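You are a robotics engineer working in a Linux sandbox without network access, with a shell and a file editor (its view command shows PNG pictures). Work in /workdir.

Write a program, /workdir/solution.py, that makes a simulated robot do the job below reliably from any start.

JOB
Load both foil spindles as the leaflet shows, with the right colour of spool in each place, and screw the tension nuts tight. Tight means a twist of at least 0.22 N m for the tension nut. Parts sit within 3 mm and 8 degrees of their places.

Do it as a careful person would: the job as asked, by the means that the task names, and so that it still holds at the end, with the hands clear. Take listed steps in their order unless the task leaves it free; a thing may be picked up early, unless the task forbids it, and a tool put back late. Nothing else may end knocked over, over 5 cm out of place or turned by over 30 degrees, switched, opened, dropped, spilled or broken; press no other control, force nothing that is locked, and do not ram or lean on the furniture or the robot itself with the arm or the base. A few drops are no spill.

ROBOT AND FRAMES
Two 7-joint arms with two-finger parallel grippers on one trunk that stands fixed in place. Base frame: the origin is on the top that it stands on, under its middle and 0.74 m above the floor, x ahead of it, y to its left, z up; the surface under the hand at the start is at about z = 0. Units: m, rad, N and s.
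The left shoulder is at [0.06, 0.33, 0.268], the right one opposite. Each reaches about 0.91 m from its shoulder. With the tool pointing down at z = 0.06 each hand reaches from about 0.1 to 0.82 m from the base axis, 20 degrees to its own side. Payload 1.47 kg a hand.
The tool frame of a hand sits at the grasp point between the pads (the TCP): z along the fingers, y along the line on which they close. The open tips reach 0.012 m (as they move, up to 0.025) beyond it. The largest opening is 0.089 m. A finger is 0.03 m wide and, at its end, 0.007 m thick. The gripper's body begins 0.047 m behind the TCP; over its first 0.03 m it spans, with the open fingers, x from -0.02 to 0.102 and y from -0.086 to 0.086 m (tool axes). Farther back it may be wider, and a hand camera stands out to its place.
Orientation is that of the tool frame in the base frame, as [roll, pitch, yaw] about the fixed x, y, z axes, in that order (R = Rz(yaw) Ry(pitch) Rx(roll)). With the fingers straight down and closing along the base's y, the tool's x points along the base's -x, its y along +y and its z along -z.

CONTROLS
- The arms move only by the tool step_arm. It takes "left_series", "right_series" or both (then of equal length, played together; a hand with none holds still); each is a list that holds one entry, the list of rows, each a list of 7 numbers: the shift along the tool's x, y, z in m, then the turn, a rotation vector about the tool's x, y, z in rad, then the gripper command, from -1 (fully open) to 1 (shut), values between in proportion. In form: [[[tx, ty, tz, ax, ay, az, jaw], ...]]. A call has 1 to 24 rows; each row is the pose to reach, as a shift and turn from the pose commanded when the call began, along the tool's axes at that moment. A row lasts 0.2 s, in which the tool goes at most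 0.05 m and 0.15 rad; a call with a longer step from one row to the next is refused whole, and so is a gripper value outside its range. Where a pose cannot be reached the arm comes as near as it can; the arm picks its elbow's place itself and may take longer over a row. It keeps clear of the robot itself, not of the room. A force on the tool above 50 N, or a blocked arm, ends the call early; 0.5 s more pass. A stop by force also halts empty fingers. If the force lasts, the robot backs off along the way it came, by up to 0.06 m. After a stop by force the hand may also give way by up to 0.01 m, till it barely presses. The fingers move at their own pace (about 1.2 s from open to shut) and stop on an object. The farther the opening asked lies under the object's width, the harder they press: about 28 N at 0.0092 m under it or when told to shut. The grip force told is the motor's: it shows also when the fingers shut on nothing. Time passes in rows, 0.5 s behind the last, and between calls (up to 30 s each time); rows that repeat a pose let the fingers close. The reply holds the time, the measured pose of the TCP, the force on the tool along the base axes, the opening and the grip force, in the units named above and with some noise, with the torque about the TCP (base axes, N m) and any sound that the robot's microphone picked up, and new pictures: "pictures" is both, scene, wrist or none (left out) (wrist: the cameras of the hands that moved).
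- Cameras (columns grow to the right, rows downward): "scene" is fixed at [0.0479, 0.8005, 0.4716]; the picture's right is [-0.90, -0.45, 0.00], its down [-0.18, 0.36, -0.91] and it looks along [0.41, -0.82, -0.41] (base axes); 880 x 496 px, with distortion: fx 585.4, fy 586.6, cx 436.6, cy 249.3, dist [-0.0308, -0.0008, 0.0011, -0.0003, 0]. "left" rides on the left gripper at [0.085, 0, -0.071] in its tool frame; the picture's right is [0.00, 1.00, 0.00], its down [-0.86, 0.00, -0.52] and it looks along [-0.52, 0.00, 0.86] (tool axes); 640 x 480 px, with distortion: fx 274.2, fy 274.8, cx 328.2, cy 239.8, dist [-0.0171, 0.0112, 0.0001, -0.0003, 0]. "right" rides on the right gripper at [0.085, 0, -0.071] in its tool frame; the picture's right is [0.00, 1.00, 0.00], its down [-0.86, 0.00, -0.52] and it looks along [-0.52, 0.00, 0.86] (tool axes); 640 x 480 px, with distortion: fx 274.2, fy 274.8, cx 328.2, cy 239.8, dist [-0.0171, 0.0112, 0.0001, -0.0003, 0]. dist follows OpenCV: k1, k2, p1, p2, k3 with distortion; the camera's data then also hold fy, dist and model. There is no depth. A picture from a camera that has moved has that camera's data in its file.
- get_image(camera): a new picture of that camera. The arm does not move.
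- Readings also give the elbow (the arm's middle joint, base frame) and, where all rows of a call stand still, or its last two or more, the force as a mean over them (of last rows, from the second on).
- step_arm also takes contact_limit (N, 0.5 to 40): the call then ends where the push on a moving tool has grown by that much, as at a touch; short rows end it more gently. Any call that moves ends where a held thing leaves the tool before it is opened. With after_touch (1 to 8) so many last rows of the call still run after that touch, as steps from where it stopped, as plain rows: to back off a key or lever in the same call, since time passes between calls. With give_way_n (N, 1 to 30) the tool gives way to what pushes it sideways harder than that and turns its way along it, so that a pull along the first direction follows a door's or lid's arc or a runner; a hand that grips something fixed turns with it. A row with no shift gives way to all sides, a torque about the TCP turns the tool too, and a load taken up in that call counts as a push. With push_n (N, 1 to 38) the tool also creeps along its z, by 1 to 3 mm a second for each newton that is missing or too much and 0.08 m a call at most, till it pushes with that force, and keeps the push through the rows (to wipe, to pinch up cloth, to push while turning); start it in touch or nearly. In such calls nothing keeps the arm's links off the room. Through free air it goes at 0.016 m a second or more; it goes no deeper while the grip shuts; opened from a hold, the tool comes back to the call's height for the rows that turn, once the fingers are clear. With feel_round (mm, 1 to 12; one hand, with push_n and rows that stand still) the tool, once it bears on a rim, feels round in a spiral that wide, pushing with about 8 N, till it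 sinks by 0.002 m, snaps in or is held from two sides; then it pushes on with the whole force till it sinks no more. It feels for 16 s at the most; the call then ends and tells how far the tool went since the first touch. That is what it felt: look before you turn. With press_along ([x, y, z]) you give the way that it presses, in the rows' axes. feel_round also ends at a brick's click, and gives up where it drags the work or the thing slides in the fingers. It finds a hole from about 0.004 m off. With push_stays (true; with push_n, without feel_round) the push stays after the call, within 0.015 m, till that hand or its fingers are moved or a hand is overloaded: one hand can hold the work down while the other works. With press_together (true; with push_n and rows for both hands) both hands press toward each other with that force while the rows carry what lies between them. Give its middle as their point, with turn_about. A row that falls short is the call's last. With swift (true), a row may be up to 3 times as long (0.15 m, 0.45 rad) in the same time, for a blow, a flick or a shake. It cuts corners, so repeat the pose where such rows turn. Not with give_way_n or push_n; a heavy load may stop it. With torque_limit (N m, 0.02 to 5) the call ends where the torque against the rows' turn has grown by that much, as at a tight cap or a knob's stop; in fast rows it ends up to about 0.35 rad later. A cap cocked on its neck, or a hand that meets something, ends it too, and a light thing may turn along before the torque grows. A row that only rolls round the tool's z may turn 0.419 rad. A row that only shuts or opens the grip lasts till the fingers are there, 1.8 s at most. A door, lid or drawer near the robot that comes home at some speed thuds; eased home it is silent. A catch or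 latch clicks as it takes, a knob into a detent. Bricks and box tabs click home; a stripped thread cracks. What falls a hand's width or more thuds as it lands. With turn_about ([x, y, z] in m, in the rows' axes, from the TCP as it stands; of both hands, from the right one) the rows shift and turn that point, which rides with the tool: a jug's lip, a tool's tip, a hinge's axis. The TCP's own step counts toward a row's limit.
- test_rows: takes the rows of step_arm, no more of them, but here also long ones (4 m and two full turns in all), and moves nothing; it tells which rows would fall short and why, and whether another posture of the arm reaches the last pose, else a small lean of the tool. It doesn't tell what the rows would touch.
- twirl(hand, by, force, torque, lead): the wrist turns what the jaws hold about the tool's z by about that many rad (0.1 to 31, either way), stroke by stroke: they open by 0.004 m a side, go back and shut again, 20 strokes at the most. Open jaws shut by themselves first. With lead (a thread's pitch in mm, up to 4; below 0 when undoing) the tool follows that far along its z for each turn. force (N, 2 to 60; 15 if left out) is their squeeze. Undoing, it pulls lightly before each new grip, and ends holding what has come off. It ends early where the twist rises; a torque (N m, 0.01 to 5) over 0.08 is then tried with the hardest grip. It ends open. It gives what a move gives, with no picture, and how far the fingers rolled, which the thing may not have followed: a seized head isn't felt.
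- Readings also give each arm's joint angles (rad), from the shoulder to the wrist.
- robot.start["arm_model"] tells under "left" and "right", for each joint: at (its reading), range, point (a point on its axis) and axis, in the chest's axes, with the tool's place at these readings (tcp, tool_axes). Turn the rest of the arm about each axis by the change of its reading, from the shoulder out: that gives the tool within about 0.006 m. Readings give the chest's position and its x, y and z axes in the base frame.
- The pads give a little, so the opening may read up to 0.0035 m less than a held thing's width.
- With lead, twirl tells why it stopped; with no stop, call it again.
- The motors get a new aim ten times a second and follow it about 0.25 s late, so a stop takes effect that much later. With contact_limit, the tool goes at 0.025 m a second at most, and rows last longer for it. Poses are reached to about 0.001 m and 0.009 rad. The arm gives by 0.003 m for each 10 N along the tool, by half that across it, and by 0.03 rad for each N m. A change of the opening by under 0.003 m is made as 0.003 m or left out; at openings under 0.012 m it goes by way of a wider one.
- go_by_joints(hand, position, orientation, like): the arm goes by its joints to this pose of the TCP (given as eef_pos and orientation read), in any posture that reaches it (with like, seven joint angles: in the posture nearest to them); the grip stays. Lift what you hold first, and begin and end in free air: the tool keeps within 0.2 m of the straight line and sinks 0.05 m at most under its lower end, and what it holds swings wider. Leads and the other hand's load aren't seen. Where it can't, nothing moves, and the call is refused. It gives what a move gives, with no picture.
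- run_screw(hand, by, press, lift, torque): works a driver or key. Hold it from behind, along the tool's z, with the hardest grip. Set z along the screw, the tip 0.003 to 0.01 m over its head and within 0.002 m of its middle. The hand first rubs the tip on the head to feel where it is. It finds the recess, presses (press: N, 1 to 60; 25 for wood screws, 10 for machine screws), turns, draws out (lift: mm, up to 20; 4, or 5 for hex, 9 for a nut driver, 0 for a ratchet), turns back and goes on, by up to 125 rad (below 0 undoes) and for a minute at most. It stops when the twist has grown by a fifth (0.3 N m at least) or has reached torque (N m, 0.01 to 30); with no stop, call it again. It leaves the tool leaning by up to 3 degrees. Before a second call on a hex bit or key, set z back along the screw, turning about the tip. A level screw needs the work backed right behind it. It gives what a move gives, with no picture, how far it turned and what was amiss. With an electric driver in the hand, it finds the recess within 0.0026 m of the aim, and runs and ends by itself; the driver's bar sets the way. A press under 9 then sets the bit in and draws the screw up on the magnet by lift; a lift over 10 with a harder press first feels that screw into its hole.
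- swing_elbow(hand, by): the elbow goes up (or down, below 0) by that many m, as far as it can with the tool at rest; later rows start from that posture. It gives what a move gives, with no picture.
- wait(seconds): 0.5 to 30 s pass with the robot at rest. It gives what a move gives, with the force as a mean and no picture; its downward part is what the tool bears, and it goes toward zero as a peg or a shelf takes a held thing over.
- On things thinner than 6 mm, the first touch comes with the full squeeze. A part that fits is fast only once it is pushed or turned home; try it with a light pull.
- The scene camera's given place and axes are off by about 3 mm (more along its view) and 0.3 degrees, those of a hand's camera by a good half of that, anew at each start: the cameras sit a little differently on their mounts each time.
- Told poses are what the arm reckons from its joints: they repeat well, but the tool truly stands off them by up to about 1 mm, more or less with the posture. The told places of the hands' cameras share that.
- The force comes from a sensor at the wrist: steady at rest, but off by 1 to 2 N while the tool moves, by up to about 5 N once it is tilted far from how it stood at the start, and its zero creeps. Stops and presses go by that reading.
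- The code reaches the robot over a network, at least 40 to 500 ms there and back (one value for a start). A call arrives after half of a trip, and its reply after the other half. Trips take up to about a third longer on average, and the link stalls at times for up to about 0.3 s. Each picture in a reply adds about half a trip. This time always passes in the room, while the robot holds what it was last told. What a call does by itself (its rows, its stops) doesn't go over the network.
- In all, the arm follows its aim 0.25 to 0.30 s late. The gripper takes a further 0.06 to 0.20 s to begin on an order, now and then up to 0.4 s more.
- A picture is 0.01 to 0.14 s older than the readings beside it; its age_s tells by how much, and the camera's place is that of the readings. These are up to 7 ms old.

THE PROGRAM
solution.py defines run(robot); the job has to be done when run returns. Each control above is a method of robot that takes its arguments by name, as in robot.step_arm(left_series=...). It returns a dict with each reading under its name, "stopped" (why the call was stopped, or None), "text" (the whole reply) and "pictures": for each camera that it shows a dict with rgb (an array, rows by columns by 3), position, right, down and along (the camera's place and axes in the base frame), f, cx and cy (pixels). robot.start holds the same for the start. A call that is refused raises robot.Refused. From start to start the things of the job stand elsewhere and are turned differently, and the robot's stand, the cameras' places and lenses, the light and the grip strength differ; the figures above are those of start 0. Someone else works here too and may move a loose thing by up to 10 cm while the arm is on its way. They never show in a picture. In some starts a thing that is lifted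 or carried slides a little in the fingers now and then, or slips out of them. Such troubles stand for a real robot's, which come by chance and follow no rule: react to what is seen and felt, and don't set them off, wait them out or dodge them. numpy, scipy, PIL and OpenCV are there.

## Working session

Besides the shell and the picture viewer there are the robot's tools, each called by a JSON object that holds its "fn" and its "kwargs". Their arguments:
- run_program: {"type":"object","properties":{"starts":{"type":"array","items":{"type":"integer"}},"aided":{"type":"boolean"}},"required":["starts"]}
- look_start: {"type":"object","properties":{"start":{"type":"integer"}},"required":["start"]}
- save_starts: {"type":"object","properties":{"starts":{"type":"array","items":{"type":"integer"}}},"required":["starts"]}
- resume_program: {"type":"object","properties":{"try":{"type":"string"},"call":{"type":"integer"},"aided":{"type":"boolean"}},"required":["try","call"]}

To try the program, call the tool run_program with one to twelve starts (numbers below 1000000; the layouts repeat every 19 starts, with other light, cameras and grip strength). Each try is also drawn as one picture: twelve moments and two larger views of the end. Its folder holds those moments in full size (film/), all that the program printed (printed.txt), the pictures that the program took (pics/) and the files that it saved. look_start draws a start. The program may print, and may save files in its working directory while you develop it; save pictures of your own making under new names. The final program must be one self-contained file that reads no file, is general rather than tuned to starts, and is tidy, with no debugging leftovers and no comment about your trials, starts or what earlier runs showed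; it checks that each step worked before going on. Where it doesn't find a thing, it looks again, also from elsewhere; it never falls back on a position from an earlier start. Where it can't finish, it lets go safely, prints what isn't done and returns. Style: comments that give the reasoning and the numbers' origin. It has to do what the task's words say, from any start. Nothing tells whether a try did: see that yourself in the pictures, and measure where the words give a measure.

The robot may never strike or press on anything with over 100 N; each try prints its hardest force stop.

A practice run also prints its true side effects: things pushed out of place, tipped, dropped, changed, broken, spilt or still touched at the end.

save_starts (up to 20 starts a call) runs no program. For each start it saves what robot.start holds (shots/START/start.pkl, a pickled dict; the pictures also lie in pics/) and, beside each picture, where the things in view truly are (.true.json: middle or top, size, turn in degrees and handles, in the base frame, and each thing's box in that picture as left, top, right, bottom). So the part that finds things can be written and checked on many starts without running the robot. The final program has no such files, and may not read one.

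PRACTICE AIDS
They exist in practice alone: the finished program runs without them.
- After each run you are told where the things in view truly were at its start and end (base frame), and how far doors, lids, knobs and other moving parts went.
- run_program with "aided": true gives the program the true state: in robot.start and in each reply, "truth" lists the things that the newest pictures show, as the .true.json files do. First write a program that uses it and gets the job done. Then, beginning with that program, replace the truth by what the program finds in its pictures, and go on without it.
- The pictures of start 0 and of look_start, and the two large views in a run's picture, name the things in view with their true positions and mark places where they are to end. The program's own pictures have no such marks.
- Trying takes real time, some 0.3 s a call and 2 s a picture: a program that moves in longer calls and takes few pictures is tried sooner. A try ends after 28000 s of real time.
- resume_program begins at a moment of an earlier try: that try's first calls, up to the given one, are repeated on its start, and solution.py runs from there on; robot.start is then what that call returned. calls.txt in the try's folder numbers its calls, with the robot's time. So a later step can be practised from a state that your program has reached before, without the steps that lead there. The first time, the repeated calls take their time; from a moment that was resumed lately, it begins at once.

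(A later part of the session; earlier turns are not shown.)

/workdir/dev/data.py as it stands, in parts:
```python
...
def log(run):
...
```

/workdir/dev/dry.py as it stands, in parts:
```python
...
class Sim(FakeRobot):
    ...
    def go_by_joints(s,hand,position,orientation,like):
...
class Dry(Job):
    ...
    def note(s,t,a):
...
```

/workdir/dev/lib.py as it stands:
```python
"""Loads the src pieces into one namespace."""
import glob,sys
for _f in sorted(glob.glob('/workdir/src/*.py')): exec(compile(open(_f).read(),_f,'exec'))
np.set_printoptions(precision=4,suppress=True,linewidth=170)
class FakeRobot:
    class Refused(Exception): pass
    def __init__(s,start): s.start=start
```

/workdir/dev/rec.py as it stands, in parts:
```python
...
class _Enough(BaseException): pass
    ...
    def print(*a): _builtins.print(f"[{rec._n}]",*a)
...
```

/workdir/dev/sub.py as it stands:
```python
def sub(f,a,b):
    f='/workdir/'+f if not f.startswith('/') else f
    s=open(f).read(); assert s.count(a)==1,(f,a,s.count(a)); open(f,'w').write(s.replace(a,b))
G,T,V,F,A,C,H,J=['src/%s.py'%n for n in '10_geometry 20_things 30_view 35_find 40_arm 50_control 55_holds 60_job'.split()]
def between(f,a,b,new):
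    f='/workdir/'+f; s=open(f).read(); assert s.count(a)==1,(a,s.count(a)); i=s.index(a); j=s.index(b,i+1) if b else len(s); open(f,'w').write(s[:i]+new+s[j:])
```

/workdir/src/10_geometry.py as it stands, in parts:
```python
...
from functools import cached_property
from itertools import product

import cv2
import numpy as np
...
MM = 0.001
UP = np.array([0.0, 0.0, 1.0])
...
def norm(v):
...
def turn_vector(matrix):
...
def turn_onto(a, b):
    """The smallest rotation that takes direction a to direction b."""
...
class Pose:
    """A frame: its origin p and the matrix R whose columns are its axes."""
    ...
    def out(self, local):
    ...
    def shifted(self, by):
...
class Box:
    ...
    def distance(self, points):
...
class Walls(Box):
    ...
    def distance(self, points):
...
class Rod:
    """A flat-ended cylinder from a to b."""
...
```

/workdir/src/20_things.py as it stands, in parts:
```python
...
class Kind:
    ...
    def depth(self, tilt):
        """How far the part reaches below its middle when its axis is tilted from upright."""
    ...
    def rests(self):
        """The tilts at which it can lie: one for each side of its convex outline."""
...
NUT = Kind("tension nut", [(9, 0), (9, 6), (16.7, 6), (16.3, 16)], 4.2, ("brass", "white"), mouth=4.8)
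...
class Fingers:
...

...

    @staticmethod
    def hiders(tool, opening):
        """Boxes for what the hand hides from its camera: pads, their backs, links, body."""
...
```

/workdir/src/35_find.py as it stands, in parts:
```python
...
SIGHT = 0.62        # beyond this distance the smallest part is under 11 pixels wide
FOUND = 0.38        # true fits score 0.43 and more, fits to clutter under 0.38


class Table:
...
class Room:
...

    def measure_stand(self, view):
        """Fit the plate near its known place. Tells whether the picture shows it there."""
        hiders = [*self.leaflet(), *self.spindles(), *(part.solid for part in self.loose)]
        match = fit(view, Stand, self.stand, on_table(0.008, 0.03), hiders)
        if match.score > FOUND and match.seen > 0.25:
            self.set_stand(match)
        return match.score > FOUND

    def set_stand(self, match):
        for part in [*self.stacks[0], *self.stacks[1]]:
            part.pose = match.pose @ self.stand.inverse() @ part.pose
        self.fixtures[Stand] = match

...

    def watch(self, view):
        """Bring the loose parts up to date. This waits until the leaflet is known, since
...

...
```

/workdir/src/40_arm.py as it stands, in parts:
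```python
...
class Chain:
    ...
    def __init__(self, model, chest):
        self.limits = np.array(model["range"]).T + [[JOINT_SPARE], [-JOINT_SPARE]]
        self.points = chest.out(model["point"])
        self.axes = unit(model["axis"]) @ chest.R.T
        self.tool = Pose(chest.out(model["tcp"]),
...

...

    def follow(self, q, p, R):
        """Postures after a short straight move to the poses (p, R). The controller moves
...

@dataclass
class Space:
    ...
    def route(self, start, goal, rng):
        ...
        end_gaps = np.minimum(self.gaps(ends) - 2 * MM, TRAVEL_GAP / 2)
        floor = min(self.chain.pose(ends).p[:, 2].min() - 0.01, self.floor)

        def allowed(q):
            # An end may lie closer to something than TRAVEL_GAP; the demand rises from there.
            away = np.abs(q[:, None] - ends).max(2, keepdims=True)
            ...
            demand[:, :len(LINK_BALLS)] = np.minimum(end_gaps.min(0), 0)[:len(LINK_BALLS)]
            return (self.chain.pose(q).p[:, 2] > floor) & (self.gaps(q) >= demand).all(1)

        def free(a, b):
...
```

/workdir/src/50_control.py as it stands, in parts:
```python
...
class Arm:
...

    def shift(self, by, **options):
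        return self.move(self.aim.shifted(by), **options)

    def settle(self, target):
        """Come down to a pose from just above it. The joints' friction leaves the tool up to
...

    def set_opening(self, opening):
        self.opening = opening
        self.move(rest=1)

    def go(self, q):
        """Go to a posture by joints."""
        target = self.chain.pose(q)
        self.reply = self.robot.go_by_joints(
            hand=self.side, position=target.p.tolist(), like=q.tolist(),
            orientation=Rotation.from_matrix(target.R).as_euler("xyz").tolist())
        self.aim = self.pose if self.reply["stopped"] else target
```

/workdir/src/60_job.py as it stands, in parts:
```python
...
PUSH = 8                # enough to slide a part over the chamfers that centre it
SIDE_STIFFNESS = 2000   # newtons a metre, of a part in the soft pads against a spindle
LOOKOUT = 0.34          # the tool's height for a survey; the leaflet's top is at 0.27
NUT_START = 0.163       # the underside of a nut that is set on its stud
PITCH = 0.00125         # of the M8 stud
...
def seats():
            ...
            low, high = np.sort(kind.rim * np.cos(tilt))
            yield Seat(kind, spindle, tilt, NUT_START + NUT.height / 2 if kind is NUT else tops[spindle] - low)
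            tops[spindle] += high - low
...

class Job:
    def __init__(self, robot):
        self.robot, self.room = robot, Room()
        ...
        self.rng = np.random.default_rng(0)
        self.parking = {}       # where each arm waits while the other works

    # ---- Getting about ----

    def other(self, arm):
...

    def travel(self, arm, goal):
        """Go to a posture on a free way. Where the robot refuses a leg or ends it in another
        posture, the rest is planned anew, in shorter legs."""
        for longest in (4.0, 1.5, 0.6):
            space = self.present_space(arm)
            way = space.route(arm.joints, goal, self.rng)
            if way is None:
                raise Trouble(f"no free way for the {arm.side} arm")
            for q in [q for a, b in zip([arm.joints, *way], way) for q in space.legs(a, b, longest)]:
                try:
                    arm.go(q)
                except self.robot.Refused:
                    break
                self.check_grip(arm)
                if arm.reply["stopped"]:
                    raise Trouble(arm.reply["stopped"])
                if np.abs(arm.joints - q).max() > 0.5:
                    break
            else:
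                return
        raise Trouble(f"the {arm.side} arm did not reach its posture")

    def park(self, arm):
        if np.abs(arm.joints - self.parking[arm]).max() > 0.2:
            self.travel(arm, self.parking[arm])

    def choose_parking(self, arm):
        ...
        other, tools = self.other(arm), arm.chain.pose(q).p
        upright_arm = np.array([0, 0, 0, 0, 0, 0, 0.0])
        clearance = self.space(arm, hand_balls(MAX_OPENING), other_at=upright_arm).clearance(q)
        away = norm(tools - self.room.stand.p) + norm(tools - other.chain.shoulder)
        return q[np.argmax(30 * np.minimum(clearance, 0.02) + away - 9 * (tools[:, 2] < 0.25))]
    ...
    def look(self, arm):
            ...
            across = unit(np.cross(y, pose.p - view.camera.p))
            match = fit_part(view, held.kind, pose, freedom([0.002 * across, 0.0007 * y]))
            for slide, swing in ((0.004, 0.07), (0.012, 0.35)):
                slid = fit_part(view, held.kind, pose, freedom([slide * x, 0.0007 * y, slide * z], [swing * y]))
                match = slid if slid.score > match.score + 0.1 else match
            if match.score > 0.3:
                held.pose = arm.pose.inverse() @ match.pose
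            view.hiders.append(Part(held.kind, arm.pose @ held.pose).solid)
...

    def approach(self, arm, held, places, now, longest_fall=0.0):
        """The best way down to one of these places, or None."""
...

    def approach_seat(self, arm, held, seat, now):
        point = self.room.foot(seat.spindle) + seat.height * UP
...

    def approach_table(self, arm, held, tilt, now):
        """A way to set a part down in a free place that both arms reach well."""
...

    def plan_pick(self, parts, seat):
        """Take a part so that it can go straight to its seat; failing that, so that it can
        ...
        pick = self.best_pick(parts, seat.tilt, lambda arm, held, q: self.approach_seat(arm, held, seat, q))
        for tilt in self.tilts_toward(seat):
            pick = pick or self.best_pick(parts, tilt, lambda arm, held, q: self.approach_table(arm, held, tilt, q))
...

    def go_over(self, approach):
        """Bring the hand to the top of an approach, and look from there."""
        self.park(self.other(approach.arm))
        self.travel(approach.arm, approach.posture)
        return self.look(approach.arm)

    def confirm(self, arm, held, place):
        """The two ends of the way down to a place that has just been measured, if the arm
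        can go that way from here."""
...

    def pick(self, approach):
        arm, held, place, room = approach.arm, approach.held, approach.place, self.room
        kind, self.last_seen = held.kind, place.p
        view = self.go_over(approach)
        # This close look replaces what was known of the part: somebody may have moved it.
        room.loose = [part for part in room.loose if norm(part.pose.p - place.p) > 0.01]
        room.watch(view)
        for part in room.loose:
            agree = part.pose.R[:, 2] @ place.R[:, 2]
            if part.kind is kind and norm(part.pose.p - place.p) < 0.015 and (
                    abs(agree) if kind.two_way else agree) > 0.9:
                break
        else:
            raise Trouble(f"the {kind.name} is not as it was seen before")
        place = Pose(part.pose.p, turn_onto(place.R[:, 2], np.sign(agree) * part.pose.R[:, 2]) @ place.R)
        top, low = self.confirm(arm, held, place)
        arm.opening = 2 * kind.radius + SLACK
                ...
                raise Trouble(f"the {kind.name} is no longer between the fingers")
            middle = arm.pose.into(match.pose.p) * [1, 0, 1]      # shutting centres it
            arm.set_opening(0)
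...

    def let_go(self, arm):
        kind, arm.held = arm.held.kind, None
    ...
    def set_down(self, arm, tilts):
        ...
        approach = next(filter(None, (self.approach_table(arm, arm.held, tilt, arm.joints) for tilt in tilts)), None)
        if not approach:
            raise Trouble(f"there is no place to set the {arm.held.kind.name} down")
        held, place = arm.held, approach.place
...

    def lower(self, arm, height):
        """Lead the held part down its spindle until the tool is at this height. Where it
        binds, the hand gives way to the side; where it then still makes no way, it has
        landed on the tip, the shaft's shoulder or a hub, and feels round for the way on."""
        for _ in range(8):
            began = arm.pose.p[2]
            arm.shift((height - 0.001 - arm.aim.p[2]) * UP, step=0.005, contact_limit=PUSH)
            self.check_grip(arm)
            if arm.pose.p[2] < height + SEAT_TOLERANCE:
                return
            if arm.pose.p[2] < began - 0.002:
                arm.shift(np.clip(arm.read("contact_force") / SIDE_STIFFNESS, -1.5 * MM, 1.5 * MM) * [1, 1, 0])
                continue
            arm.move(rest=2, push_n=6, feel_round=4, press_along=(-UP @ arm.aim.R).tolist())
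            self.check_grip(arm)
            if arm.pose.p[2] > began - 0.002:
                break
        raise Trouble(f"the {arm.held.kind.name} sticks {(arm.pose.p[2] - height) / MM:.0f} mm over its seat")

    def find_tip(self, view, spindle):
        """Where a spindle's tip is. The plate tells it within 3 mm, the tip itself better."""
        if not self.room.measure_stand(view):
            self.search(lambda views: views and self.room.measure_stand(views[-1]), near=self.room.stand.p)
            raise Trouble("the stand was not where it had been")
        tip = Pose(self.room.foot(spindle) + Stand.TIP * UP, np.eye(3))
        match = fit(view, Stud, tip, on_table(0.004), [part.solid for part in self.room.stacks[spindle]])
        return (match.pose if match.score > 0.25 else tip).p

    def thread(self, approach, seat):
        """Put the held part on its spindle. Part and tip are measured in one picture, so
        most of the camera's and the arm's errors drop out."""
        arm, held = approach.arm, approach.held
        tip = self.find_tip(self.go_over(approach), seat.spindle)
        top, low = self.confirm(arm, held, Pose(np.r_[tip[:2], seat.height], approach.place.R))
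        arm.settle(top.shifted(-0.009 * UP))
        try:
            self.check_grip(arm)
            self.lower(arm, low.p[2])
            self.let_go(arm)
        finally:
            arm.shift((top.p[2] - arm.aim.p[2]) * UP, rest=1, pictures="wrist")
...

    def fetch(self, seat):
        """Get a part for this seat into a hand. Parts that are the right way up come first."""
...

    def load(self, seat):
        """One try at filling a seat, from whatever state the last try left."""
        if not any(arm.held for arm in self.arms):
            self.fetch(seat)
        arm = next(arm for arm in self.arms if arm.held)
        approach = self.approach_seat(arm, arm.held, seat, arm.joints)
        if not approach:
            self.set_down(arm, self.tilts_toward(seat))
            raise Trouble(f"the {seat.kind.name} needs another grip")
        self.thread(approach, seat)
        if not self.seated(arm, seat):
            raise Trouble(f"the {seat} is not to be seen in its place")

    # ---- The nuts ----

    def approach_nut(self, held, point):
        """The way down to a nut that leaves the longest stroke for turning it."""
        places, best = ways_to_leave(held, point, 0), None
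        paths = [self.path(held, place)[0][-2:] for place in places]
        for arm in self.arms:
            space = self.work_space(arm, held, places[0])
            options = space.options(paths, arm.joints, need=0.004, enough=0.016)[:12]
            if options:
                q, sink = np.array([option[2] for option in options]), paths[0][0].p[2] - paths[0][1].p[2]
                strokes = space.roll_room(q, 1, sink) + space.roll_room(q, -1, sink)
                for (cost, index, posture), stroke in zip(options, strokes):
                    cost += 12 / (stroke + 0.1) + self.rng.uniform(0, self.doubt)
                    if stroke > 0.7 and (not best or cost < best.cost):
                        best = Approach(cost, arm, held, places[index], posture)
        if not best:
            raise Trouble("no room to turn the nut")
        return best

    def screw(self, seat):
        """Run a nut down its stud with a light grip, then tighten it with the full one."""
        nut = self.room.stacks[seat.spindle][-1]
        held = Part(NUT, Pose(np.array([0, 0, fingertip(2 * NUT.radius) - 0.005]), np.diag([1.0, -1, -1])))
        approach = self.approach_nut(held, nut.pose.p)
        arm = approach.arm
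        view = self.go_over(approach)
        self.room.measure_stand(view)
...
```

```bash
cd /workdir && cp -r src /tmp/src_before_016 && cd dev && python3 - <<'E'
from sub import *
# ---- arm: singularities, shoulder limit
sub(A,'''        self.limits = np.array(model["range"]).T + [[JOINT_SPARE], [-JOINT_SPARE]]
''','''        self.limits = np.array(model["range"]).T + [[JOINT_SPARE], [-JOINT_SPARE]]
        self.limits[0, 1] = -1.0    # farther back, the upper arm nears the robot's own frame
''')
between(A,'    def follow(self, q, p, R):','@dataclass','''    def motion(self, q):
        """The tool's poses, and how each joint shifts and turns it there (the Jacobian)."""
        R, t = self.links(q)
        tool = Pose(R[:, 6] @ self.tool.p + t[:, 6], R[:, 6] @ self.tool.R)
        axes = np.einsum("nijk,ik->nij", R, self.axes)
        pivots = np.einsum("nijk,ik->nij", R, self.points) + t
        return tool, np.concatenate([np.cross(axes, tool.p[:, None] - pivots), axes], 2)

    def agility(self, q):
        """About 0.08 in an easy posture, and 0 in a singular one (the manipulability)."""
        J = self.motion(q)[1]
        return np.sqrt(np.abs(np.linalg.det(J.transpose(0, 2, 1) @ J)))

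    def follow(self, q, p, R):
        """Postures after a short straight move to the poses (p, R). The controller moves
        the joints as little as it can, so least-norm steps predict it. Also tells where
        that works without a joint's end or a near-singular swing."""
        start = q
        for _ in range(3):
            tool, J = self.motion(q)
            miss = np.c_[p - tool.p, turn_vector(R @ tool.R.transpose(0, 2, 1))]
            gram = J.transpose(0, 2, 1) @ J + 1e-5 * np.eye(6)
            q = q + (J @ np.linalg.solve(gram, miss[..., None]))[..., 0]
        return q, (norm(miss) < 2 * MM) & self.within_limits(q) & (np.abs(q - start).max(1) < 0.3)

    def awkwardness(self, q):
        """A cost that favours a raised elbow, joints far from their ends, and agility."""
        R, t = self.links(q)
        elbow = R[:, 2] @ self.points[3] + t[:, 2]
        spare = np.minimum(q - self.limits[0], self.limits[1] - q)
        return (8 * np.maximum(0.5 - elbow[:, 2], 0) + 0.5 * q[:, 2] ** 2 + 0.1 * q[:, 4] ** 2
                + 3 * np.maximum(0.3 - spare, 0).sum(1) + 2 * np.maximum(1 - self.agility(q) / 0.025, 0))


''')
sub(A,'''        floor = min(self.chain.pose(ends).p[:, 2].min() - 0.01, self.floor)
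''','''        floor = min(self.chain.pose(ends).p[:, 2].min() - 0.01, self.floor)
        # go_by_joints finds no way across a singular posture.
        agility = min(0.8 * self.chain.agility(ends).min(), 0.012)
''')
sub(A,'''            return (self.chain.pose(q).p[:, 2] > floor) & (self.gaps(q) >= demand).all(1)
''','''            return ((self.chain.pose(q).p[:, 2] > floor) & (self.chain.agility(q) > agility)
                    & (self.gaps(q) >= demand).all(1))
''')
E
cat > t43.py <<'E'
from vis import *
from data import *
L=log('/workdir/runs/015_start78'); ch=Arm(FakeRobot(L[0][2]),'left').chain
Q=np.array([k['like'] for run in glob.glob('/workdir/runs/015*') for n,k,r in log(run) if 'like' in k])
sv=np.linalg.svd(ch.motion(Q)[1])[1][:,-1]; ag=ch.agility(Q); o=np.argsort(sv)
print(np.c_[sv,ag][o[:40:3]].T.round(3), np.percentile(ag,[1,5,25,50,75]))
print(ch.awkwardness(np.zeros((0,7))))
E
python3 t43.py
```

```text
[[0.002 0.006 0.009 0.026 0.032 0.033 0.043 0.054 0.068 0.07  0.072 0.079 0.086 0.086]
 [0.    0.002 0.004 0.006 0.007 0.006 0.01  0.015 0.024 0.021 0.018 0.022 0.014 0.019]] [0.0023 0.0174 0.0434 0.0539 0.0622]
[]
```

```bash
cd /workdir/dev && python3 - <<'E'
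from sub import *
sub(A,'About 0.08 in an easy','About 0.05 in an easy'); sub(A,'self.agility(q) / 0.025','self.agility(q) / 0.02'); sub(A,'.min(), 0.012)','.min(), 0.009)')
# ---- room
sub(F,'''FOUND = 0.38        # true fits score 0.43 and more, fits to clutter under 0.38
''','''FOUND = 0.38        # true fits score 0.43 and more, fits to clutter under 0.38
PRESENT = 0.2       # enough for a part right where it is expected; knurls blur its outline
''')
between(F,'    def measure_stand(self, view):','    def set_stand','''    def measure_stand(self, view):
        """Fit the plate near its known place. Tells whether the picture shows it there."""
        hiders = [*self.leaflet(), *self.spindles(), *(part.solid for part in self.loose)]
        match = fit(view, Stand, self.stand, on_table(0.008, 0.03), hiders)
        if match.score <= FOUND:
            self.set_stand(Match(self.stand))   # any later sight of it counts more than this
        elif match.seen > 0.25:
            self.set_stand(match)
        return match.score > FOUND

''')
between(F,'    def watch(self, view):','    @staticmethod\n    def gone','''    def note(self, seen):
        """Take in newly seen parts. Two can't be in one place: the better evidence wins,
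        the newer a bit sooner."""
        for part in seen:
            rivals = [other for other in self.loose if norm((other.pose.p - part.pose.p)[:2])
                      < 0.7 * (other.kind.radius + part.kind.radius)]
            if all(part.evidence > other.evidence * (1 if other in seen else 0.75) for other in rivals):
                self.loose = [other for other in self.loose if other not in rivals] + [part]

    def watch(self, view):
        """Bring the loose parts up to date. This waits until the leaflet is known, since
        the parts drawn on it look much like the real ones."""
        self.unread.append(view)
        while self.furnished and self.unread:
            view, hiders = self.unread.pop(0), self.leaflet() + self.spindles()
            self.loose = [part for part in self.loose if not self.gone(view, part, hiders)]
            self.note([part for kind in KINDS for part in
                       find_parts(view, kind, self.table, hiders, self.ground, kind in self.tumbled)])

    def find_again(self, view, kind, place):
        """The part that a close picture shows in this place and this way round, or None.
        What was known of it no longer counts, since somebody may have moved it."""
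        self.loose = [part for part in self.loose if norm(part.pose.p - place.p) > 0.01]
        ways = on_table(0.012, 0.2 * (abs(place.R[2, 2]) < 0.99))
        match = max((fit(view, kind, Pose(place.p, R), ways, self.leaflet() + self.spindles())
                     for R in (place.R, place.R * [1, -1, -1])), key=lambda match: match.evidence)
        if match.score > PRESENT:
            self.note([Part(kind, match.pose, match.evidence)])
        self.watch(view)
        for part in self.loose:
            agree = part.pose.R[:, 2] @ place.R[:, 2]
            if part.kind is kind and norm(part.pose.p - place.p) < 0.015 and (
                    abs(agree) if kind.two_way else agree) > 0.9:
                part.pose = Pose(part.pose.p, turn_onto(place.R[:, 2], np.sign(agree) * part.pose.R[:, 2]) @ place.R)
                return part
        return None

''')
# ---- job
sub(J,'''SIDE_STIFFNESS = 2000   # newtons a metre, of a part in the soft pads against a spindle
''','')
sub(J,'''        self.parking = {}       # where each arm waits while the other works
''','''        self.parking = {}       # where each arm waits while the other works
        self.tried = []         # the postures from which the present step has been tried
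        self.last_seen = None   # where the part for the present step was last
''')
between(J,'    def travel(self, arm, goal):','    def park(','''    def travel(self, arm, goal):
        """Go to a posture on a free way. Where the robot refuses a leg or ends it in another
        posture, the rest is planned anew, in shorter legs."""
        longest = 2.5
        for _ in range(5):
            space = self.present_space(arm)
            way = space.route(arm.joints, goal, self.rng)
            if way is None:
                raise Trouble(f"no free way for the {arm.side} arm")
            for q in [q for a, b in zip([arm.joints, *way], way) for q in space.legs(a, b, longest)]:
                before = arm.joints
                went = arm.go(q)
                self.check_grip(arm)
                if went and arm.reply["stopped"]:
                    why = arm.reply["stopped"]
                    arm.go(before)
                    raise Trouble(why)
                if not went or np.abs(arm.joints - q).max() > 0.5:
                    longest = max(0.6 * np.abs(q - before).max(), 0.2)
                    break
            else:
                return
        raise Trouble(f"the {arm.side} arm did not reach its posture")

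''')
between(C,'    def go(self, q):',None,'''    def go(self, q):
        """Go to a posture by joints. Tells whether the robot set out."""
        target = self.chain.pose(q)
        try:
            self.reply = self.robot.go_by_joints(
                hand=self.side, position=target.p.tolist(), like=q.tolist(),
                orientation=Rotation.from_matrix(target.R).as_euler("xyz").tolist())
        except self.robot.Refused:
            return False
        self.aim = self.pose if self.reply["stopped"] else target
        return True


''')
sub(J,'''        upright_arm = np.array([0, 0, 0, 0, 0, 0, 0.0])
        clearance = self.space(arm, hand_balls(MAX_OPENING), other_at=upright_arm).clearance(q)
''','''        clearance = self.space(arm, hand_balls(MAX_OPENING), other_at=np.zeros(7)).clearance(q)
''')
sub(J,'''            match = fit_part(view, held.kind, pose, freedom([0.002 * across, 0.0007 * y]))''','''            match = fit(view, held.kind, pose, freedom([0.002 * across, 0.0007 * y]))''')
sub(J,'''                slid = fit_part(view, held.kind,''','''                slid = fit(view, held.kind,''')
sub(J,'''            if match.score > 0.3:
                held.pose''','''            if match.score > PRESENT:
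                held.pose''')
between(J,'    def approach(self, arm, held, places','    def approach_seat','''    def ways_down(self, arm, held, places, paths, now):
        """The approaches to these places, best first. A second try should differ from the first."""
        options = self.work_space(arm, held, places[0]).options(paths, now, need=0.004, enough=0.016)
        return sorted((Approach(cost + 2 * sum(np.abs(q - old).max() < 0.5 for old in self.tried),
                                arm, held, places[index], q) for cost, index, q in options), key=COST)

    def approach(self, arm, held, places, now, longest_fall=0.0):
        """The best way down to one of these places, or None."""
        if not places:
            return None
        paths, falls = zip(*(self.path(held, place) for place in places))
        for best in self.ways_down(arm, held, places, paths, now) if falls[0] <= longest_fall else ():
            best.cost += 20 * falls[0]
            return best
        return None

''')
sub(J,'''class Job:
''','''COST = attrgetter("cost")


class Job:
''')
sub(G,'''from itertools import product
''','''from itertools import product
from operator import attrgetter
''')
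between(J,'    def approach_table(','    @staticmethod\n    def tilts_toward','''    def free_spots(self):
        """Places on the table that both arms reach well and with room around, best first."""
        spots = self.room.table.places(0.02, beyond=-0.08).reshape(-1, 3)
        trunk = [*MAST, *(arm.chain.column[0] for arm in self.arms)]
        to_things, to_trunk = (np.min([solid.distance(spots + z * UP) for solid in solids for z in (0, 0.1, 0.2)], 0)
                               for solids in (self.room.obstacles(), trunk))
        stretch = np.max([norm(spots - arm.chain.shoulder * [1, 1, 0]) for arm in self.arms], 0)
        merit = 3 * np.minimum(to_things, 0.08) + np.minimum(to_trunk, 0.2) - np.maximum(stretch, 0.5)
        for _ in range(10):
            spot = spots[merit.argmax()]
            merit[norm(spots - spot) < 0.07] = -9
            yield spot

    def approach_table(self, arm, held, tilt, now, seat=None):
        """The best way to set a part down, or None. Given its seat, the way on counts too."""
        best = None
        for spot in self.free_spots():
            found = self.approach(arm, held, ways_to_leave(held, spot + held.kind.depth(tilt) * UP, tilt), now)
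            if found and seat and (not best or found.cost < best.cost):
                onward = self.pick_for_seat([Part(held.kind, found.place)], seat)
                found.cost += onward.cost / 2 if onward else 9
            best = min(filter(None, (best, found)), key=COST, default=None)
            if best and best.cost < 2.5:
                break
        return best

''')
between(J,'    def plan_pick(','        for tilt in self.tilts_toward','''    def pick_for_seat(self, parts, seat):
        return self.best_pick(parts, seat.tilt, lambda arm, held, q: self.approach_seat(arm, held, seat, q))

    def plan_pick(self, parts, seat):
        """Take a part so that it can go straight to its seat; failing that, so that it can
        be set down where the other arm reaches it, or turned nearer to the right way up."""
        pick = self.pick_for_seat(parts, seat)
''')
between(J,'    def go_over(','    def confirm(','''    def go_over(self, approach):
        """Bring the hand to the top of an approach, and look from there."""
        self.park(self.other(approach.arm))
        self.tried.append(approach.posture)
        self.travel(approach.arm, approach.posture)
        return self.look(approach.arm)

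''')
between(J,'    def pick(self, approach):','            middle = arm.pose.into','''    def pick(self, approach):
        arm, held, kind, room = approach.arm, approach.held, approach.held.kind, self.room
        self.last_seen = approach.place.p
        part = room.find_again(self.go_over(approach), kind, approach.place)
        if not part:
            raise Trouble(f"the {kind.name} is not as it was seen before")
        top, low = self.confirm(arm, held, part.pose)
        arm.opening = 2 * kind.radius + SLACK
        arm.move(top)
        try:
            if not arm.move(low, step=0.005, contact_limit=TOUCH, pictures="wrist"):
                raise Trouble(f"the fingers met something over the {kind.name}")
            match = fit(self.look(arm), kind, part.pose, on_table(0.006))
            if match.score < PRESENT or norm(match.pose.p - part.pose.p) > 0.005:
                raise Trouble(f"the {kind.name} is no longer between the fingers")
''')
between(J,'    def let_go(self, arm):','        if not approach:\n            raise Trouble(f"there is no place','''    def let_go(self, arm, **options):
        kind, arm.held = arm.held.kind, None
        arm.set_opening(2 * kind.radius + SLACK, **options)

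    def set_down(self, arm, tilts, seat=None):
        """Leave the held part on the table, at the first of these tilts that can be done."""
        approach = next(filter(None, (self.approach_table(arm, arm.held, tilt, arm.joints, seat)
                                      for tilt in tilts)), None)
''')
sub(C,'''    def set_opening(self, opening):
        self.opening = opening
        self.move(rest=1)
''','''    def set_opening(self, opening, **options):
        self.opening = opening
        self.move(rest=1, **options)

    def go_to_height(self, z, **options):
        return self.move(self.aim.shifted((z - self.aim.p[2]) * UP), **options)
''')
sub(C,'''    def shift(self, by, **options):
        return self.move(self.aim.shifted(by), **options)

''','')
between(J,'    def lower(self, arm, height):','    def fetch(self, seat):','''    def lower(self, arm, height):
        """Lead the held part down its spindle until the tool is at this height. Where it
        lands on the tip, the shaft's shoulder or a hub, it feels round for the way on. The
        rows are shorter at first, as the part may start out in touch."""
        for _ in range(6):
            for end, step in ((arm.aim.p[2] - 0.03, 0.0025), (0, 0.005)):
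                if arm.aim.p[2] < height or not arm.go_to_height(max(end, height - MM), step=step, contact_limit=PUSH):
                    break
            self.check_grip(arm)
            reached = arm.pose.p[2]
            if reached < height + SEAT_TOLERANCE:
                return
            arm.move(rest=2, push_n=6, feel_round=4, press_along=(-UP @ arm.aim.R).tolist())
            self.check_grip(arm)
            if arm.pose.p[2] > reached - 0.0015:
                break
        raise Trouble(f"the {arm.held.kind.name} sticks {(arm.pose.p[2] - height) / MM:.0f} mm over its seat")

    def find_tip(self, view, spindle):
        """Where a spindle's tip is. The plate tells it within 3 mm, the tip itself better."""
        room = self.room
        plate_seen = room.measure_stand(view)
        tip = Pose(room.foot(spindle) + Stand.TIP * UP, np.eye(3))
        match = fit(view, Stud, tip, on_table(0.004), [part.solid for part in room.stacks[spindle]])
        if match.score > (0.25 if plate_seen else 0.3):
            return match.pose.p
        if plate_seen:
            return tip.p
        self.search(lambda views: views and room.measure_stand(views[-1]), near=room.stand.p)
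        raise Trouble("the stand was not to be seen where it had been")

    def thread(self, approach, seat):
        """Put the held part on its spindle, and tell whether it is then seen in its seat.
        Part and tip are measured in one picture, so most of the camera's and the arm's
        errors drop out."""
        arm, held = approach.arm, approach.held
        tip = self.find_tip(self.go_over(approach), seat.spindle)
        top, low = self.confirm(arm, held, Pose(np.r_[tip[:2], seat.height], approach.place.R))
        self.last_seen = tip
        arm.settle(top.shifted(-0.009 * UP))
        try:
            self.check_grip(arm)
            self.lower(arm, low.p[2])
            self.let_go(arm, pictures="wrist")
            return self.accept(seat, self.fit_on_spindle(fit, self.look(arm), seat, seat.height), PRESENT)
        finally:
            arm.go_to_height(top.p[2])

    def fit_on_spindle(self, fitter, view, seat, height):
        foot = self.room.foot(seat.spindle)
        return fitter(view, seat.kind, Pose(foot + height * UP, attitude(0, seat.tilt)),
                      freedom(np.diag([0.002, 0.002, 0.012])), [Rod(foot, foot + Stand.TIP * UP, Stand.SHAFT)])

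    def accept(self, seat, match, least_score):
        """Count a seat as filled if the fit shows its part there. A spool that had stayed on
        a hub would be 12 mm too high; a view from above tells heights to about 6 mm."""
        filled = match.score > least_score and abs(match.pose.p[2] - seat.height) < 0.009
        if filled:
            place = Pose(self.room.foot(seat.spindle) + seat.height * UP, match.pose.R)
            self.room.stacks[seat.spindle].append(Part(seat.kind, place))
        return filled

    def inspect(self, seat):
        """Look down a spindle for a part that was last over it. Tells whether it is in its
        seat. One that hangs higher up counts as loose, to be taken off and put on again."""
        view = self.go_over(self.approach_nut(seat.spindle))
        self.room.measure_stand(view)
        matches = [self.fit_on_spindle(fit_part, view, seat, height)
                   for height in np.arange(seat.height, Stand.TIP + seat.kind.height, 0.02)]
        if self.accept(seat, matches[0], 0.28):
            return True
        best = max(matches, key=lambda match: match.evidence)
        if best.score > FOUND:
            self.room.note([Part(seat.kind, best.pose, best.evidence)])
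        return False

''')
between(J,'    def load(self, seat):',None,'''    def load(self, seat):
        """One try at filling a seat, from whatever state the last try left."""
        if not any(arm.held for arm in self.arms):
            near = self.last_seen is not None and norm((self.last_seen - self.room.foot(seat.spindle))[:2]) < 0.06
            if near and self.inspect(seat):
                return
            self.fetch(seat)
        arm = next(arm for arm in self.arms if arm.held)
        approach = self.approach_seat(arm, arm.held, seat, arm.joints)
        if not approach:
            self.set_down(arm, self.tilts_toward(seat), seat)
            raise Trouble(f"the {seat.kind.name} needs another grip")
        if not self.thread(approach, seat):
            raise Trouble(f"the {seat.kind.name} is not to be seen in its place")

    # ---- The nuts ----

    def approach_nut(self, spindle):
        """The way straight down to a spindle's nut that leaves the longest stroke for turning."""
        places, usable = ways_to_leave(NUT_HOLD, self.room.foot(spindle) + NUT_START * UP, 0), []
        paths = [self.path(NUT_HOLD, place)[0][-2:] for place in places]
        sink = paths[0][0].p[2] - paths[0][1].p[2]
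        for arm in self.arms:
            space = self.work_space(arm, NUT_HOLD, places[0])
            ways = self.ways_down(arm, NUT_HOLD, places, paths, arm.joints)[:12]
            q = np.array([way.posture for way in ways])
            for way, stroke in zip(ways, ways and space.roll_room(q, 1, sink) + space.roll_room(q, -1, sink)):
                way.cost += 12 / (stroke + 0.1)
                usable += [way] * (stroke > 0.7)
        if not usable:
            raise Trouble("no room to turn the nut")
        return min(usable, key=COST)

    def spin(self, arm, space, nut, angle):
        """Turn a nut with a light grip, stroke by stroke, by this angle or until it is stiff."""
        sense, left, width = np.sign(angle), abs(angle), 2 * NUT.radius
        while left > 0:
            arm.roll(-sense * space.roll_room(arm.joints[None], -sense)[0], then=width - LIGHT_GRIP)
            before, stroke = arm.aim, min(space.roll_room(arm.joints[None], sense)[0], left + 0.5)
            if stroke < 0.5:
                raise Trouble("no room to turn the nut")
            free = arm.roll(sense * stroke, lead=PITCH, then=width + NUT_SLACK, torque_limit=STIFF if sense > 0 else 1)
            if not free:
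                stroke = (sense * turn_vector(before.R.T @ arm.aim.R)[2] + 0.1) % (2 * np.pi) - 0.1
                arm.set_opening(width + NUT_SLACK)
            nut.pose.p[2] = np.clip(nut.pose.p[2] - sense * stroke * PITCH / (2 * np.pi), NUT_HOME, NUT_START)
            left = (left - stroke) * free

    def screw(self, seat):
        """Run a nut down its stud, then tighten it with the full grip."""
        nut, approach = self.room.stacks[seat.spindle][-1], self.approach_nut(seat.spindle)
        arm, view = approach.arm, self.go_over(approach)
        self.room.measure_stand(view)
        match = fit(view, NUT, nut.pose, on_table(0.003))
        if match.score < PRESENT:
            self.search(lambda views: views and self.room.measure_stand(views[-1]), near=self.room.stand.p)
            raise Trouble("the nut is not to be seen on its stud")
        place = Pose(match.pose.p, approach.place.R)
        top, low = self.confirm(arm, NUT_HOLD, place)
        space, width = self.work_space(arm, NUT_HOLD, place), 2 * NUT.radius
        arm.opening = width + NUT_SLACK
        arm.move(top)
        try:
            if not arm.move(low, step=0.005, contact_limit=TOUCH):
                raise Trouble("the fingers met something over the nut")
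            self.spin(arm, space, nut, 1.4 * NUT_TURNS * 2 * np.pi)
            if nut.pose.p[2] > NUT_HOME + 1.5 * PITCH:
                # Stiff well before the spring: a crossed thread is undone, not forced.
                self.spin(arm, space, nut, 2 * np.pi * (nut.pose.p[2] - NUT_START) / PITCH - 1)
                raise Trouble("the nut got stiff too early")
            arm.roll(-min(space.roll_room(arm.joints[None], -1)[0], 0.8), then=0)
            if arm.roll(0.58, rate=0.025, torque_limit=TIGHT):
                raise Trouble("the nut is not tight yet")
        finally:
            arm.set_opening(width + SLACK)
            arm.go_to_height(top.p[2])

    # ---- All together ----

    def persist(self, name, step, *args):
        """Try a step until it works. Each try starts from what is seen and felt then, so even
        a refused call or a computation that fails on an odd picture is worth another."""
        self.tried, self.last_seen = [], None
        for _ in range(TRIES):
            try:
                step(*args)
                return True
            except Exception as trouble:
                print(f"{name}: {trouble}")
        return False

    def clear(self, arm):
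        if arm.held:
            self.set_down(arm, arm.held.kind.rests())
        self.park(arm)

    def run(self):
        steps = [("finding the things", self.first_survey)]
        for seat in seats():
            steps.append((f"putting the {seat}", self.load, seat))
            if seat.kind is NUT:
                steps.append((f"tightening the {seat}", self.screw, seat))
        while steps and self.persist(*steps[0]):
            steps.pop(0)
        for arm in self.parking:
            self.persist(f"clearing the {arm.side} hand", self.clear, arm)
        print("Not done: " + "; ".join(step[0] for step in steps) if steps else "Both spindles are loaded and tight.")


def run(robot):
    Job(robot).run()
''')
between(J,'NUT_START = 0.163','TRIES =','''''')
sub(J,'''

@dataclass
class Seat:''','''
NUT_START = 0.171       # the height of a nut's middle when it is set on its stud
PITCH, NUT_TURNS = 0.00125, 6       # an M8 thread, and the turns from there to the spring
NUT_HOME = NUT_START - NUT_TURNS * PITCH
NUT_SLACK = 0.011       # between strokes the fingers open this much wider than the nut
LIGHT_GRIP = 0.0045     # shutting to this much under its width squeezes with about 12 N
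STIFF, TIGHT = 0.15, 0.33           # N m: well over a free nut's drag; 1.5 times what is asked
# For turning, the hand is upright over the nut, with the fingertips just past its head.
NUT_HOLD = Part(NUT, Pose((fingertip(2 * NUT.radius) - 0.005) * UP, np.diag([1.0, -1, -1])))


@dataclass
class Seat:''')
sub(J,'NUT_START + NUT.height / 2 if kind','NUT_START if kind')
E
python3 show.py 015/85 366 398 | cut -c1-200
```

```text
366 794s st l [363.0 303.6 96.3] w32.7 F[0.2 -0.2 -1.7] stops so far: 1 the hardest at 50 N
367 796s go l [524.0 3.1 225.1] w32.7 F[0.5 -0.3 -1.3] dq0.02 stops so far: 1 the hardest at 50 N
368 798s stP l [524.0 3.1 224.7] w32.7 F[0.4 -0.3 -1.3] stops so far: 1 the hardest at 50 N
369 800s st l [523.9 -22.0 221.7] w32.7 F[0.5 -0.3 -1.3] stops so far: 1 the hardest at 50 N
370 801s st l [524.6 -20.5 218.3] w32.7 F[-0.1 -0.5 -1.6] stops so far: 1 the hardest at 50 N
371 803s stC l [525.0 -20.6 204.0] w32.7 F[-1.3 1.6 2.5] stops so far: 1 the hardest at 50 N
372 804s st l [524.9 -20.3 203.5] w51.6 F[0.0 -0.2 -0.4] stops so far: 1 the hardest at 50 N
373 806s stP l [524.3 -20.6 227.4] w51.6 F[0.3 -0.3 -0.3] stops so far: 1 the hardest at 50 N
374 808s go l [537.5 -42.6 288.1] w51.3 F[0.5 -0.2 -0.4] dq0.06 stops so far: 1 the hardest at 50 N
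375 809s go l [522.4 -25.8 215.1] w51.3 F[0.1 -0.1 0.0] dq0.04 stops so far: 1 the hardest at 50 N
376 810s stP l [522.3 -25.9 215.4] w51.3 F[-0.2 -0.1 -0.1] stops so far: 1 the hardest at 50 N
377 812s st l [523.7 -27.7 215.3] w44.3 F[0.1 0.1 -0.2] stops so far: 1 the hardest at 50 N
378 814s stC l [523.8 -27.6 190.2] w44.3 F[0.3 -0.1 -0.2] stops so far: 1 the hardest at 50 N
379 819s st l [523.9 -27.1 190.5] w33.2 F[-0.2 0.5 -0.1] stops so far: 1 the hardest at 50 N
380 823s stT l [523.8 -27.3 189.2] w44.8 F[0.0 -0.1 -0.3] stops so far: 1 the hardest at 50 N
381 828s st l [524.0 -27.3 189.2] w33.5 F[-0.3 0.2 -0.1] stops so far: 1 the hardest at 50 N
382 833s stT l [524.2 -27.2 188.1] w44.3 F[0.1 -0.1 -0.1] stops so far: 1 the hardest at 50 N
383 838s st l [523.8 -26.8 188.4] w34.0 F[-0.1 -0.3 -0.4] stops so far: 1 the hardest at 50 N
384 843s stT l [523.9 -27.3 187.0] w44.3 F[0.3 0.0 0.1] stops so far: 1 the hardest at 50 N
385 847s st l [523.7 -26.9 187.2] w34.0 F[0.7 1.3 -0.2] stops so far: 1 the hardest at 50 N
386 852s stT l [524.5 -27.3 186.1] w44.3 F[0.1 0.0 -0.2] stops so far: 1 the hardest at 50 N
387 857s st l [524.1 -27.1 186.2] w33.2 F[0.3 -0.3 0.6] stops so far: 1 the hardest at 50 N
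388 861s stT l [524.0 -27.2 184.9] w44.3 F[0.0 0.1 -0.2] stops so far: 1 the hardest at 50 N
389 866s st l [523.8 -26.9 184.5] w32.7 F[0.1 0.2 -0.2] stops so far: 1 the hardest at 50 N
390 870s stT l [523.9 -27.3 183.1] w44.3 F[-0.1 -0.2 -0.4] stops so far: 1 the hardest at 50 N
391 876s st l [524.0 -27.1 183.0] w33.2 F[0.2 0.6 -0.2] stops so far: 1 the hardest at 50 N
392 880s stT l [524.5 -27.8 182.1] w44.8 F[0.0 -0.1 -0.1] stops so far: 1 the hardest at 50 N | stopped in row 16 (left hand): the torque grew by the amount asked
393 881s st l [524.6 -27.5 182.1] w44.8 F[-0.1 0.0 0.0] stops so far: 1 the hardest at 50 N
394 884s st l [523.8 -26.8 181.7] w33.5 F[-0.7 0.6 0.4] stops so far: 1 the hardest at 50 N
395 886s stT l [524.2 -26.7 181.6] w32.7 F[-0.4 0.7 0.0] stops so far: 1 the hardest at 50 N | stopped in row 7 (left hand): the torque grew by the amount asked
396 888s st l [524.2 -26.7 181.6] w51.3 F[-0.1 -0.4 0.0] stops so far: 1 the hardest at 50 N
397 889s stP l [523.7 -26.9 215.3] w51.3 F[-0.3 0.0 0.0] stops so far: 1 the hardest at 50 N
398 891s go l [503.4 407.7 384.2] w51.3 F[0.0 -0.3 -0.2] dq0.18 stops so far: 1 the hardest at 50 N
```

```bash
cd /workdir/dev && python3 - <<'E'
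from data import *
for run in ('015_start85','015_start78'):
    L=log('/workdir/runs/'+run)
    for i,(n,k,r) in enumerate(L):
        if 'torque_limit' in k:
            s='left' if 'left_series' in k else 'right'
            print(run[-2:],i,k['torque_limit'],np.round(L[i-1][2][s+'_moment'],2),np.round(r[s+'_moment'],2),L[i-1][2][s+'_grip_force'],r[s+'_grip_force'],len(k[s+'_series'][0]),(r['stopped'] or '')[:18])
E
```

```text
85 317 0.15 [-0.07 -0.09  0.  ] [-0.07 -0.06  0.  ] 8.1 0.1 16 
85 319 0.15 [-0.07 -0.08  0.03] [-0.04 -0.07  0.  ] 8.0 0.0 16 
85 321 0.15 [-0.11 -0.1   0.  ] [-0.06 -0.09  0.01] 9.0 0.0 16 
85 323 0.15 [-0.05 -0.05  0.01] [-0.04 -0.08  0.01] 8.7 0.0 16 
85 325 0.15 [-0.01 -0.05  0.01] [-0.04 -0.09  0.  ] 10.2 0.1 16 
85 327 0.15 [-0.08 -0.12  0.03] [-0.03 -0.09  0.  ] 10.7 0.0 16 
85 329 0.15 [-0.02 -0.09  0.01] [-0.1  -0.05 -0.07] 10.4 8.8 16 stopped in row 11 
85 332 0.33 [-0.07 -0.11  0.09] [-0.01 -0.13  0.16] 21.2 21.0 24 
85 335 0.26 [-0.08 -0.08 -0.04] [ 0.02 -0.04 -0.18] 21.4 20.9 24 stopped in row 3 (
85 380 0.15 [ 0.01 -0.06  0.04] [ 0.   -0.01  0.  ] 9.0 0.1 16 
85 382 0.15 [-0.06  0.04  0.03] [ 0.   -0.01  0.01] 9.6 0.1 16 
85 384 0.15 [-0.01  0.    0.01] [-0.02  0.02  0.  ] 10.9 0.1 16 
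85 386 0.15 [-0.04 -0.02  0.04] [-0.01  0.    0.  ] 10.6 0.1 16 
85 388 0.15 [-0.03 -0.01  0.02] [-0.04 -0.03  0.01] 9.2 0.1 16 
85 390 0.15 [ 0.09 -0.06 -0.02] [ 0.01 -0.03  0.  ] 8.3 0.1 16 
85 392 0.15 [ 0.02 -0.03  0.03] [-0.01 -0.03  0.  ] 9.2 0.0 16 stopped in row 16 
85 395 0.33 [0.07 0.11 0.  ] [ 0.03 -0.05 -0.17] 21.3 20.8 24 stopped in row 7 (
78 314 0.15 [-0.01 -0.06  0.01] [ 0.03 -0.05  0.02] 15.7 0.0 16 
78 316 0.15 [ 0.    0.01 -0.01] [-0.05 -0.05  0.01] 14.0 0.1 16 
78 318 0.15 [-0.03 -0.04  0.03] [ 0.03 -0.07  0.  ] 13.6 0.1 16 
78 320 0.15 [ 0.03 -0.08  0.04] [ 0.01 -0.1   0.01] 16.1 0.1 16 
78 322 0.15 [-0.01 -0.08 -0.01] [ 0.01 -0.09  0.01] 15.5 0.0 16 
78 324 0.15 [ 0.01 -0.09 -0.01] [ 0.02 -0.06  0.01] 13.6 0.0 16 
78 326 0.15 [ 0.01 -0.05 -0.02] [ 0.03 -0.08 -0.23] 14.1 14.6 16 stopped in row 11 
78 329 0.33 [ 0.06 -0.09  0.12] [ 0.08 -0.09 -0.13] 24.2 23.9 24 stopped in row 16 
78 361 0.15 [-0.08  0.04 -0.01] [-0.03  0.02  0.01] 14.0 0.0 16 
78 363 0.15 [-0.06  0.02  0.02] [-0.07  0.09  0.02] 15.7 0.1 16 
78 365 0.15 [-0.04  0.08  0.02] [-0.06  0.07  0.02] 14.3 0.1 16 
78 367 0.15 [-0.09  0.02  0.02] [-0.04  0.05  0.02] 16.1 0.0 16 
78 369 0.15 [-0.06  0.09  0.01] [-0.02  0.08  0.02] 16.3 0.1 16 
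78 371 0.15 [-0.03  0.09  0.02] [-0.08  0.1   0.02] 13.8 0.1 16 
78 373 0.15 [-0.1   0.03  0.03] [-0.07  0.08 -0.14] 13.4 12.9 16 stopped in row 10 
78 376 0.33 [-0.1   0.03  0.02] [-0.07 -0.01 -0.14] 24.2 23.7 24 stopped in row 24 
```

```bash
cd /workdir/dev && python3 - <<'E'
from data import *
for run in sorted(glob.glob('/workdir/runs/0*')):
    if not os.path.exists(run+'/log.pkl') or '015' in run: continue
    L=log(run)
    if not any('torque_limit' in k or n=='twirl' for n,k,r in L): continue
    print(run)
    for i,(n,k,r) in enumerate(L):
        if 'refused' in r: continue
        if 'torque_limit' in k or n=='twirl' or (n=='wait' and 'torque_limit' in L[i-1][1]):
            s=k.get('hand') or ('left' if 'left_series' in k else 'right')
            rows=k.get(s+'_series',[[[0]*7]])[0]
            print(' ',i,n[:4],k.get('torque_limit',k.get('torque')),np.round(L[i-1][2].get(s+'_moment',[0,0,0])[2],2),np.round(r[s+'_moment'][2],2),r[s+'_grip_force'],len(rows),round(rows[-1][5],2),(r['stopped'] or '')[:18], r['text'].split('\n')[0][:150] if n=='twirl' else '')
E
ls ../runs; tail -5 ../runs/015_start85/calls.txt | cut -c1-300
```

```text
002_start1
003_start2
004_start2
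005_start2
006_start2
007_start2
008_start2
009_start2
010_start20
010_start22
010_start29
010_start33
011_start21
011_start23
011_start24
011_start25
011_start26
011_start27
011_start28
011_start31
011_start32
011_start34
011_start37
011_start38
012_start30
012_start35
012_start36
012_start39
012_start41
012_start43
012_start44
012_start48
012_start49
012_start54
013_start57
013_start61
013_start66
013_start69
014_start57
014_start61
014_start66
014_start69
015_start76
015_start77
015_start78
015_start85
015_start86
015_start93
393 885.8 s step_arm
394 887.5 s step_arm
395 888.9 s step_arm
396 891.0 s go_by_joints
397 893.2 s go_by_joints
```

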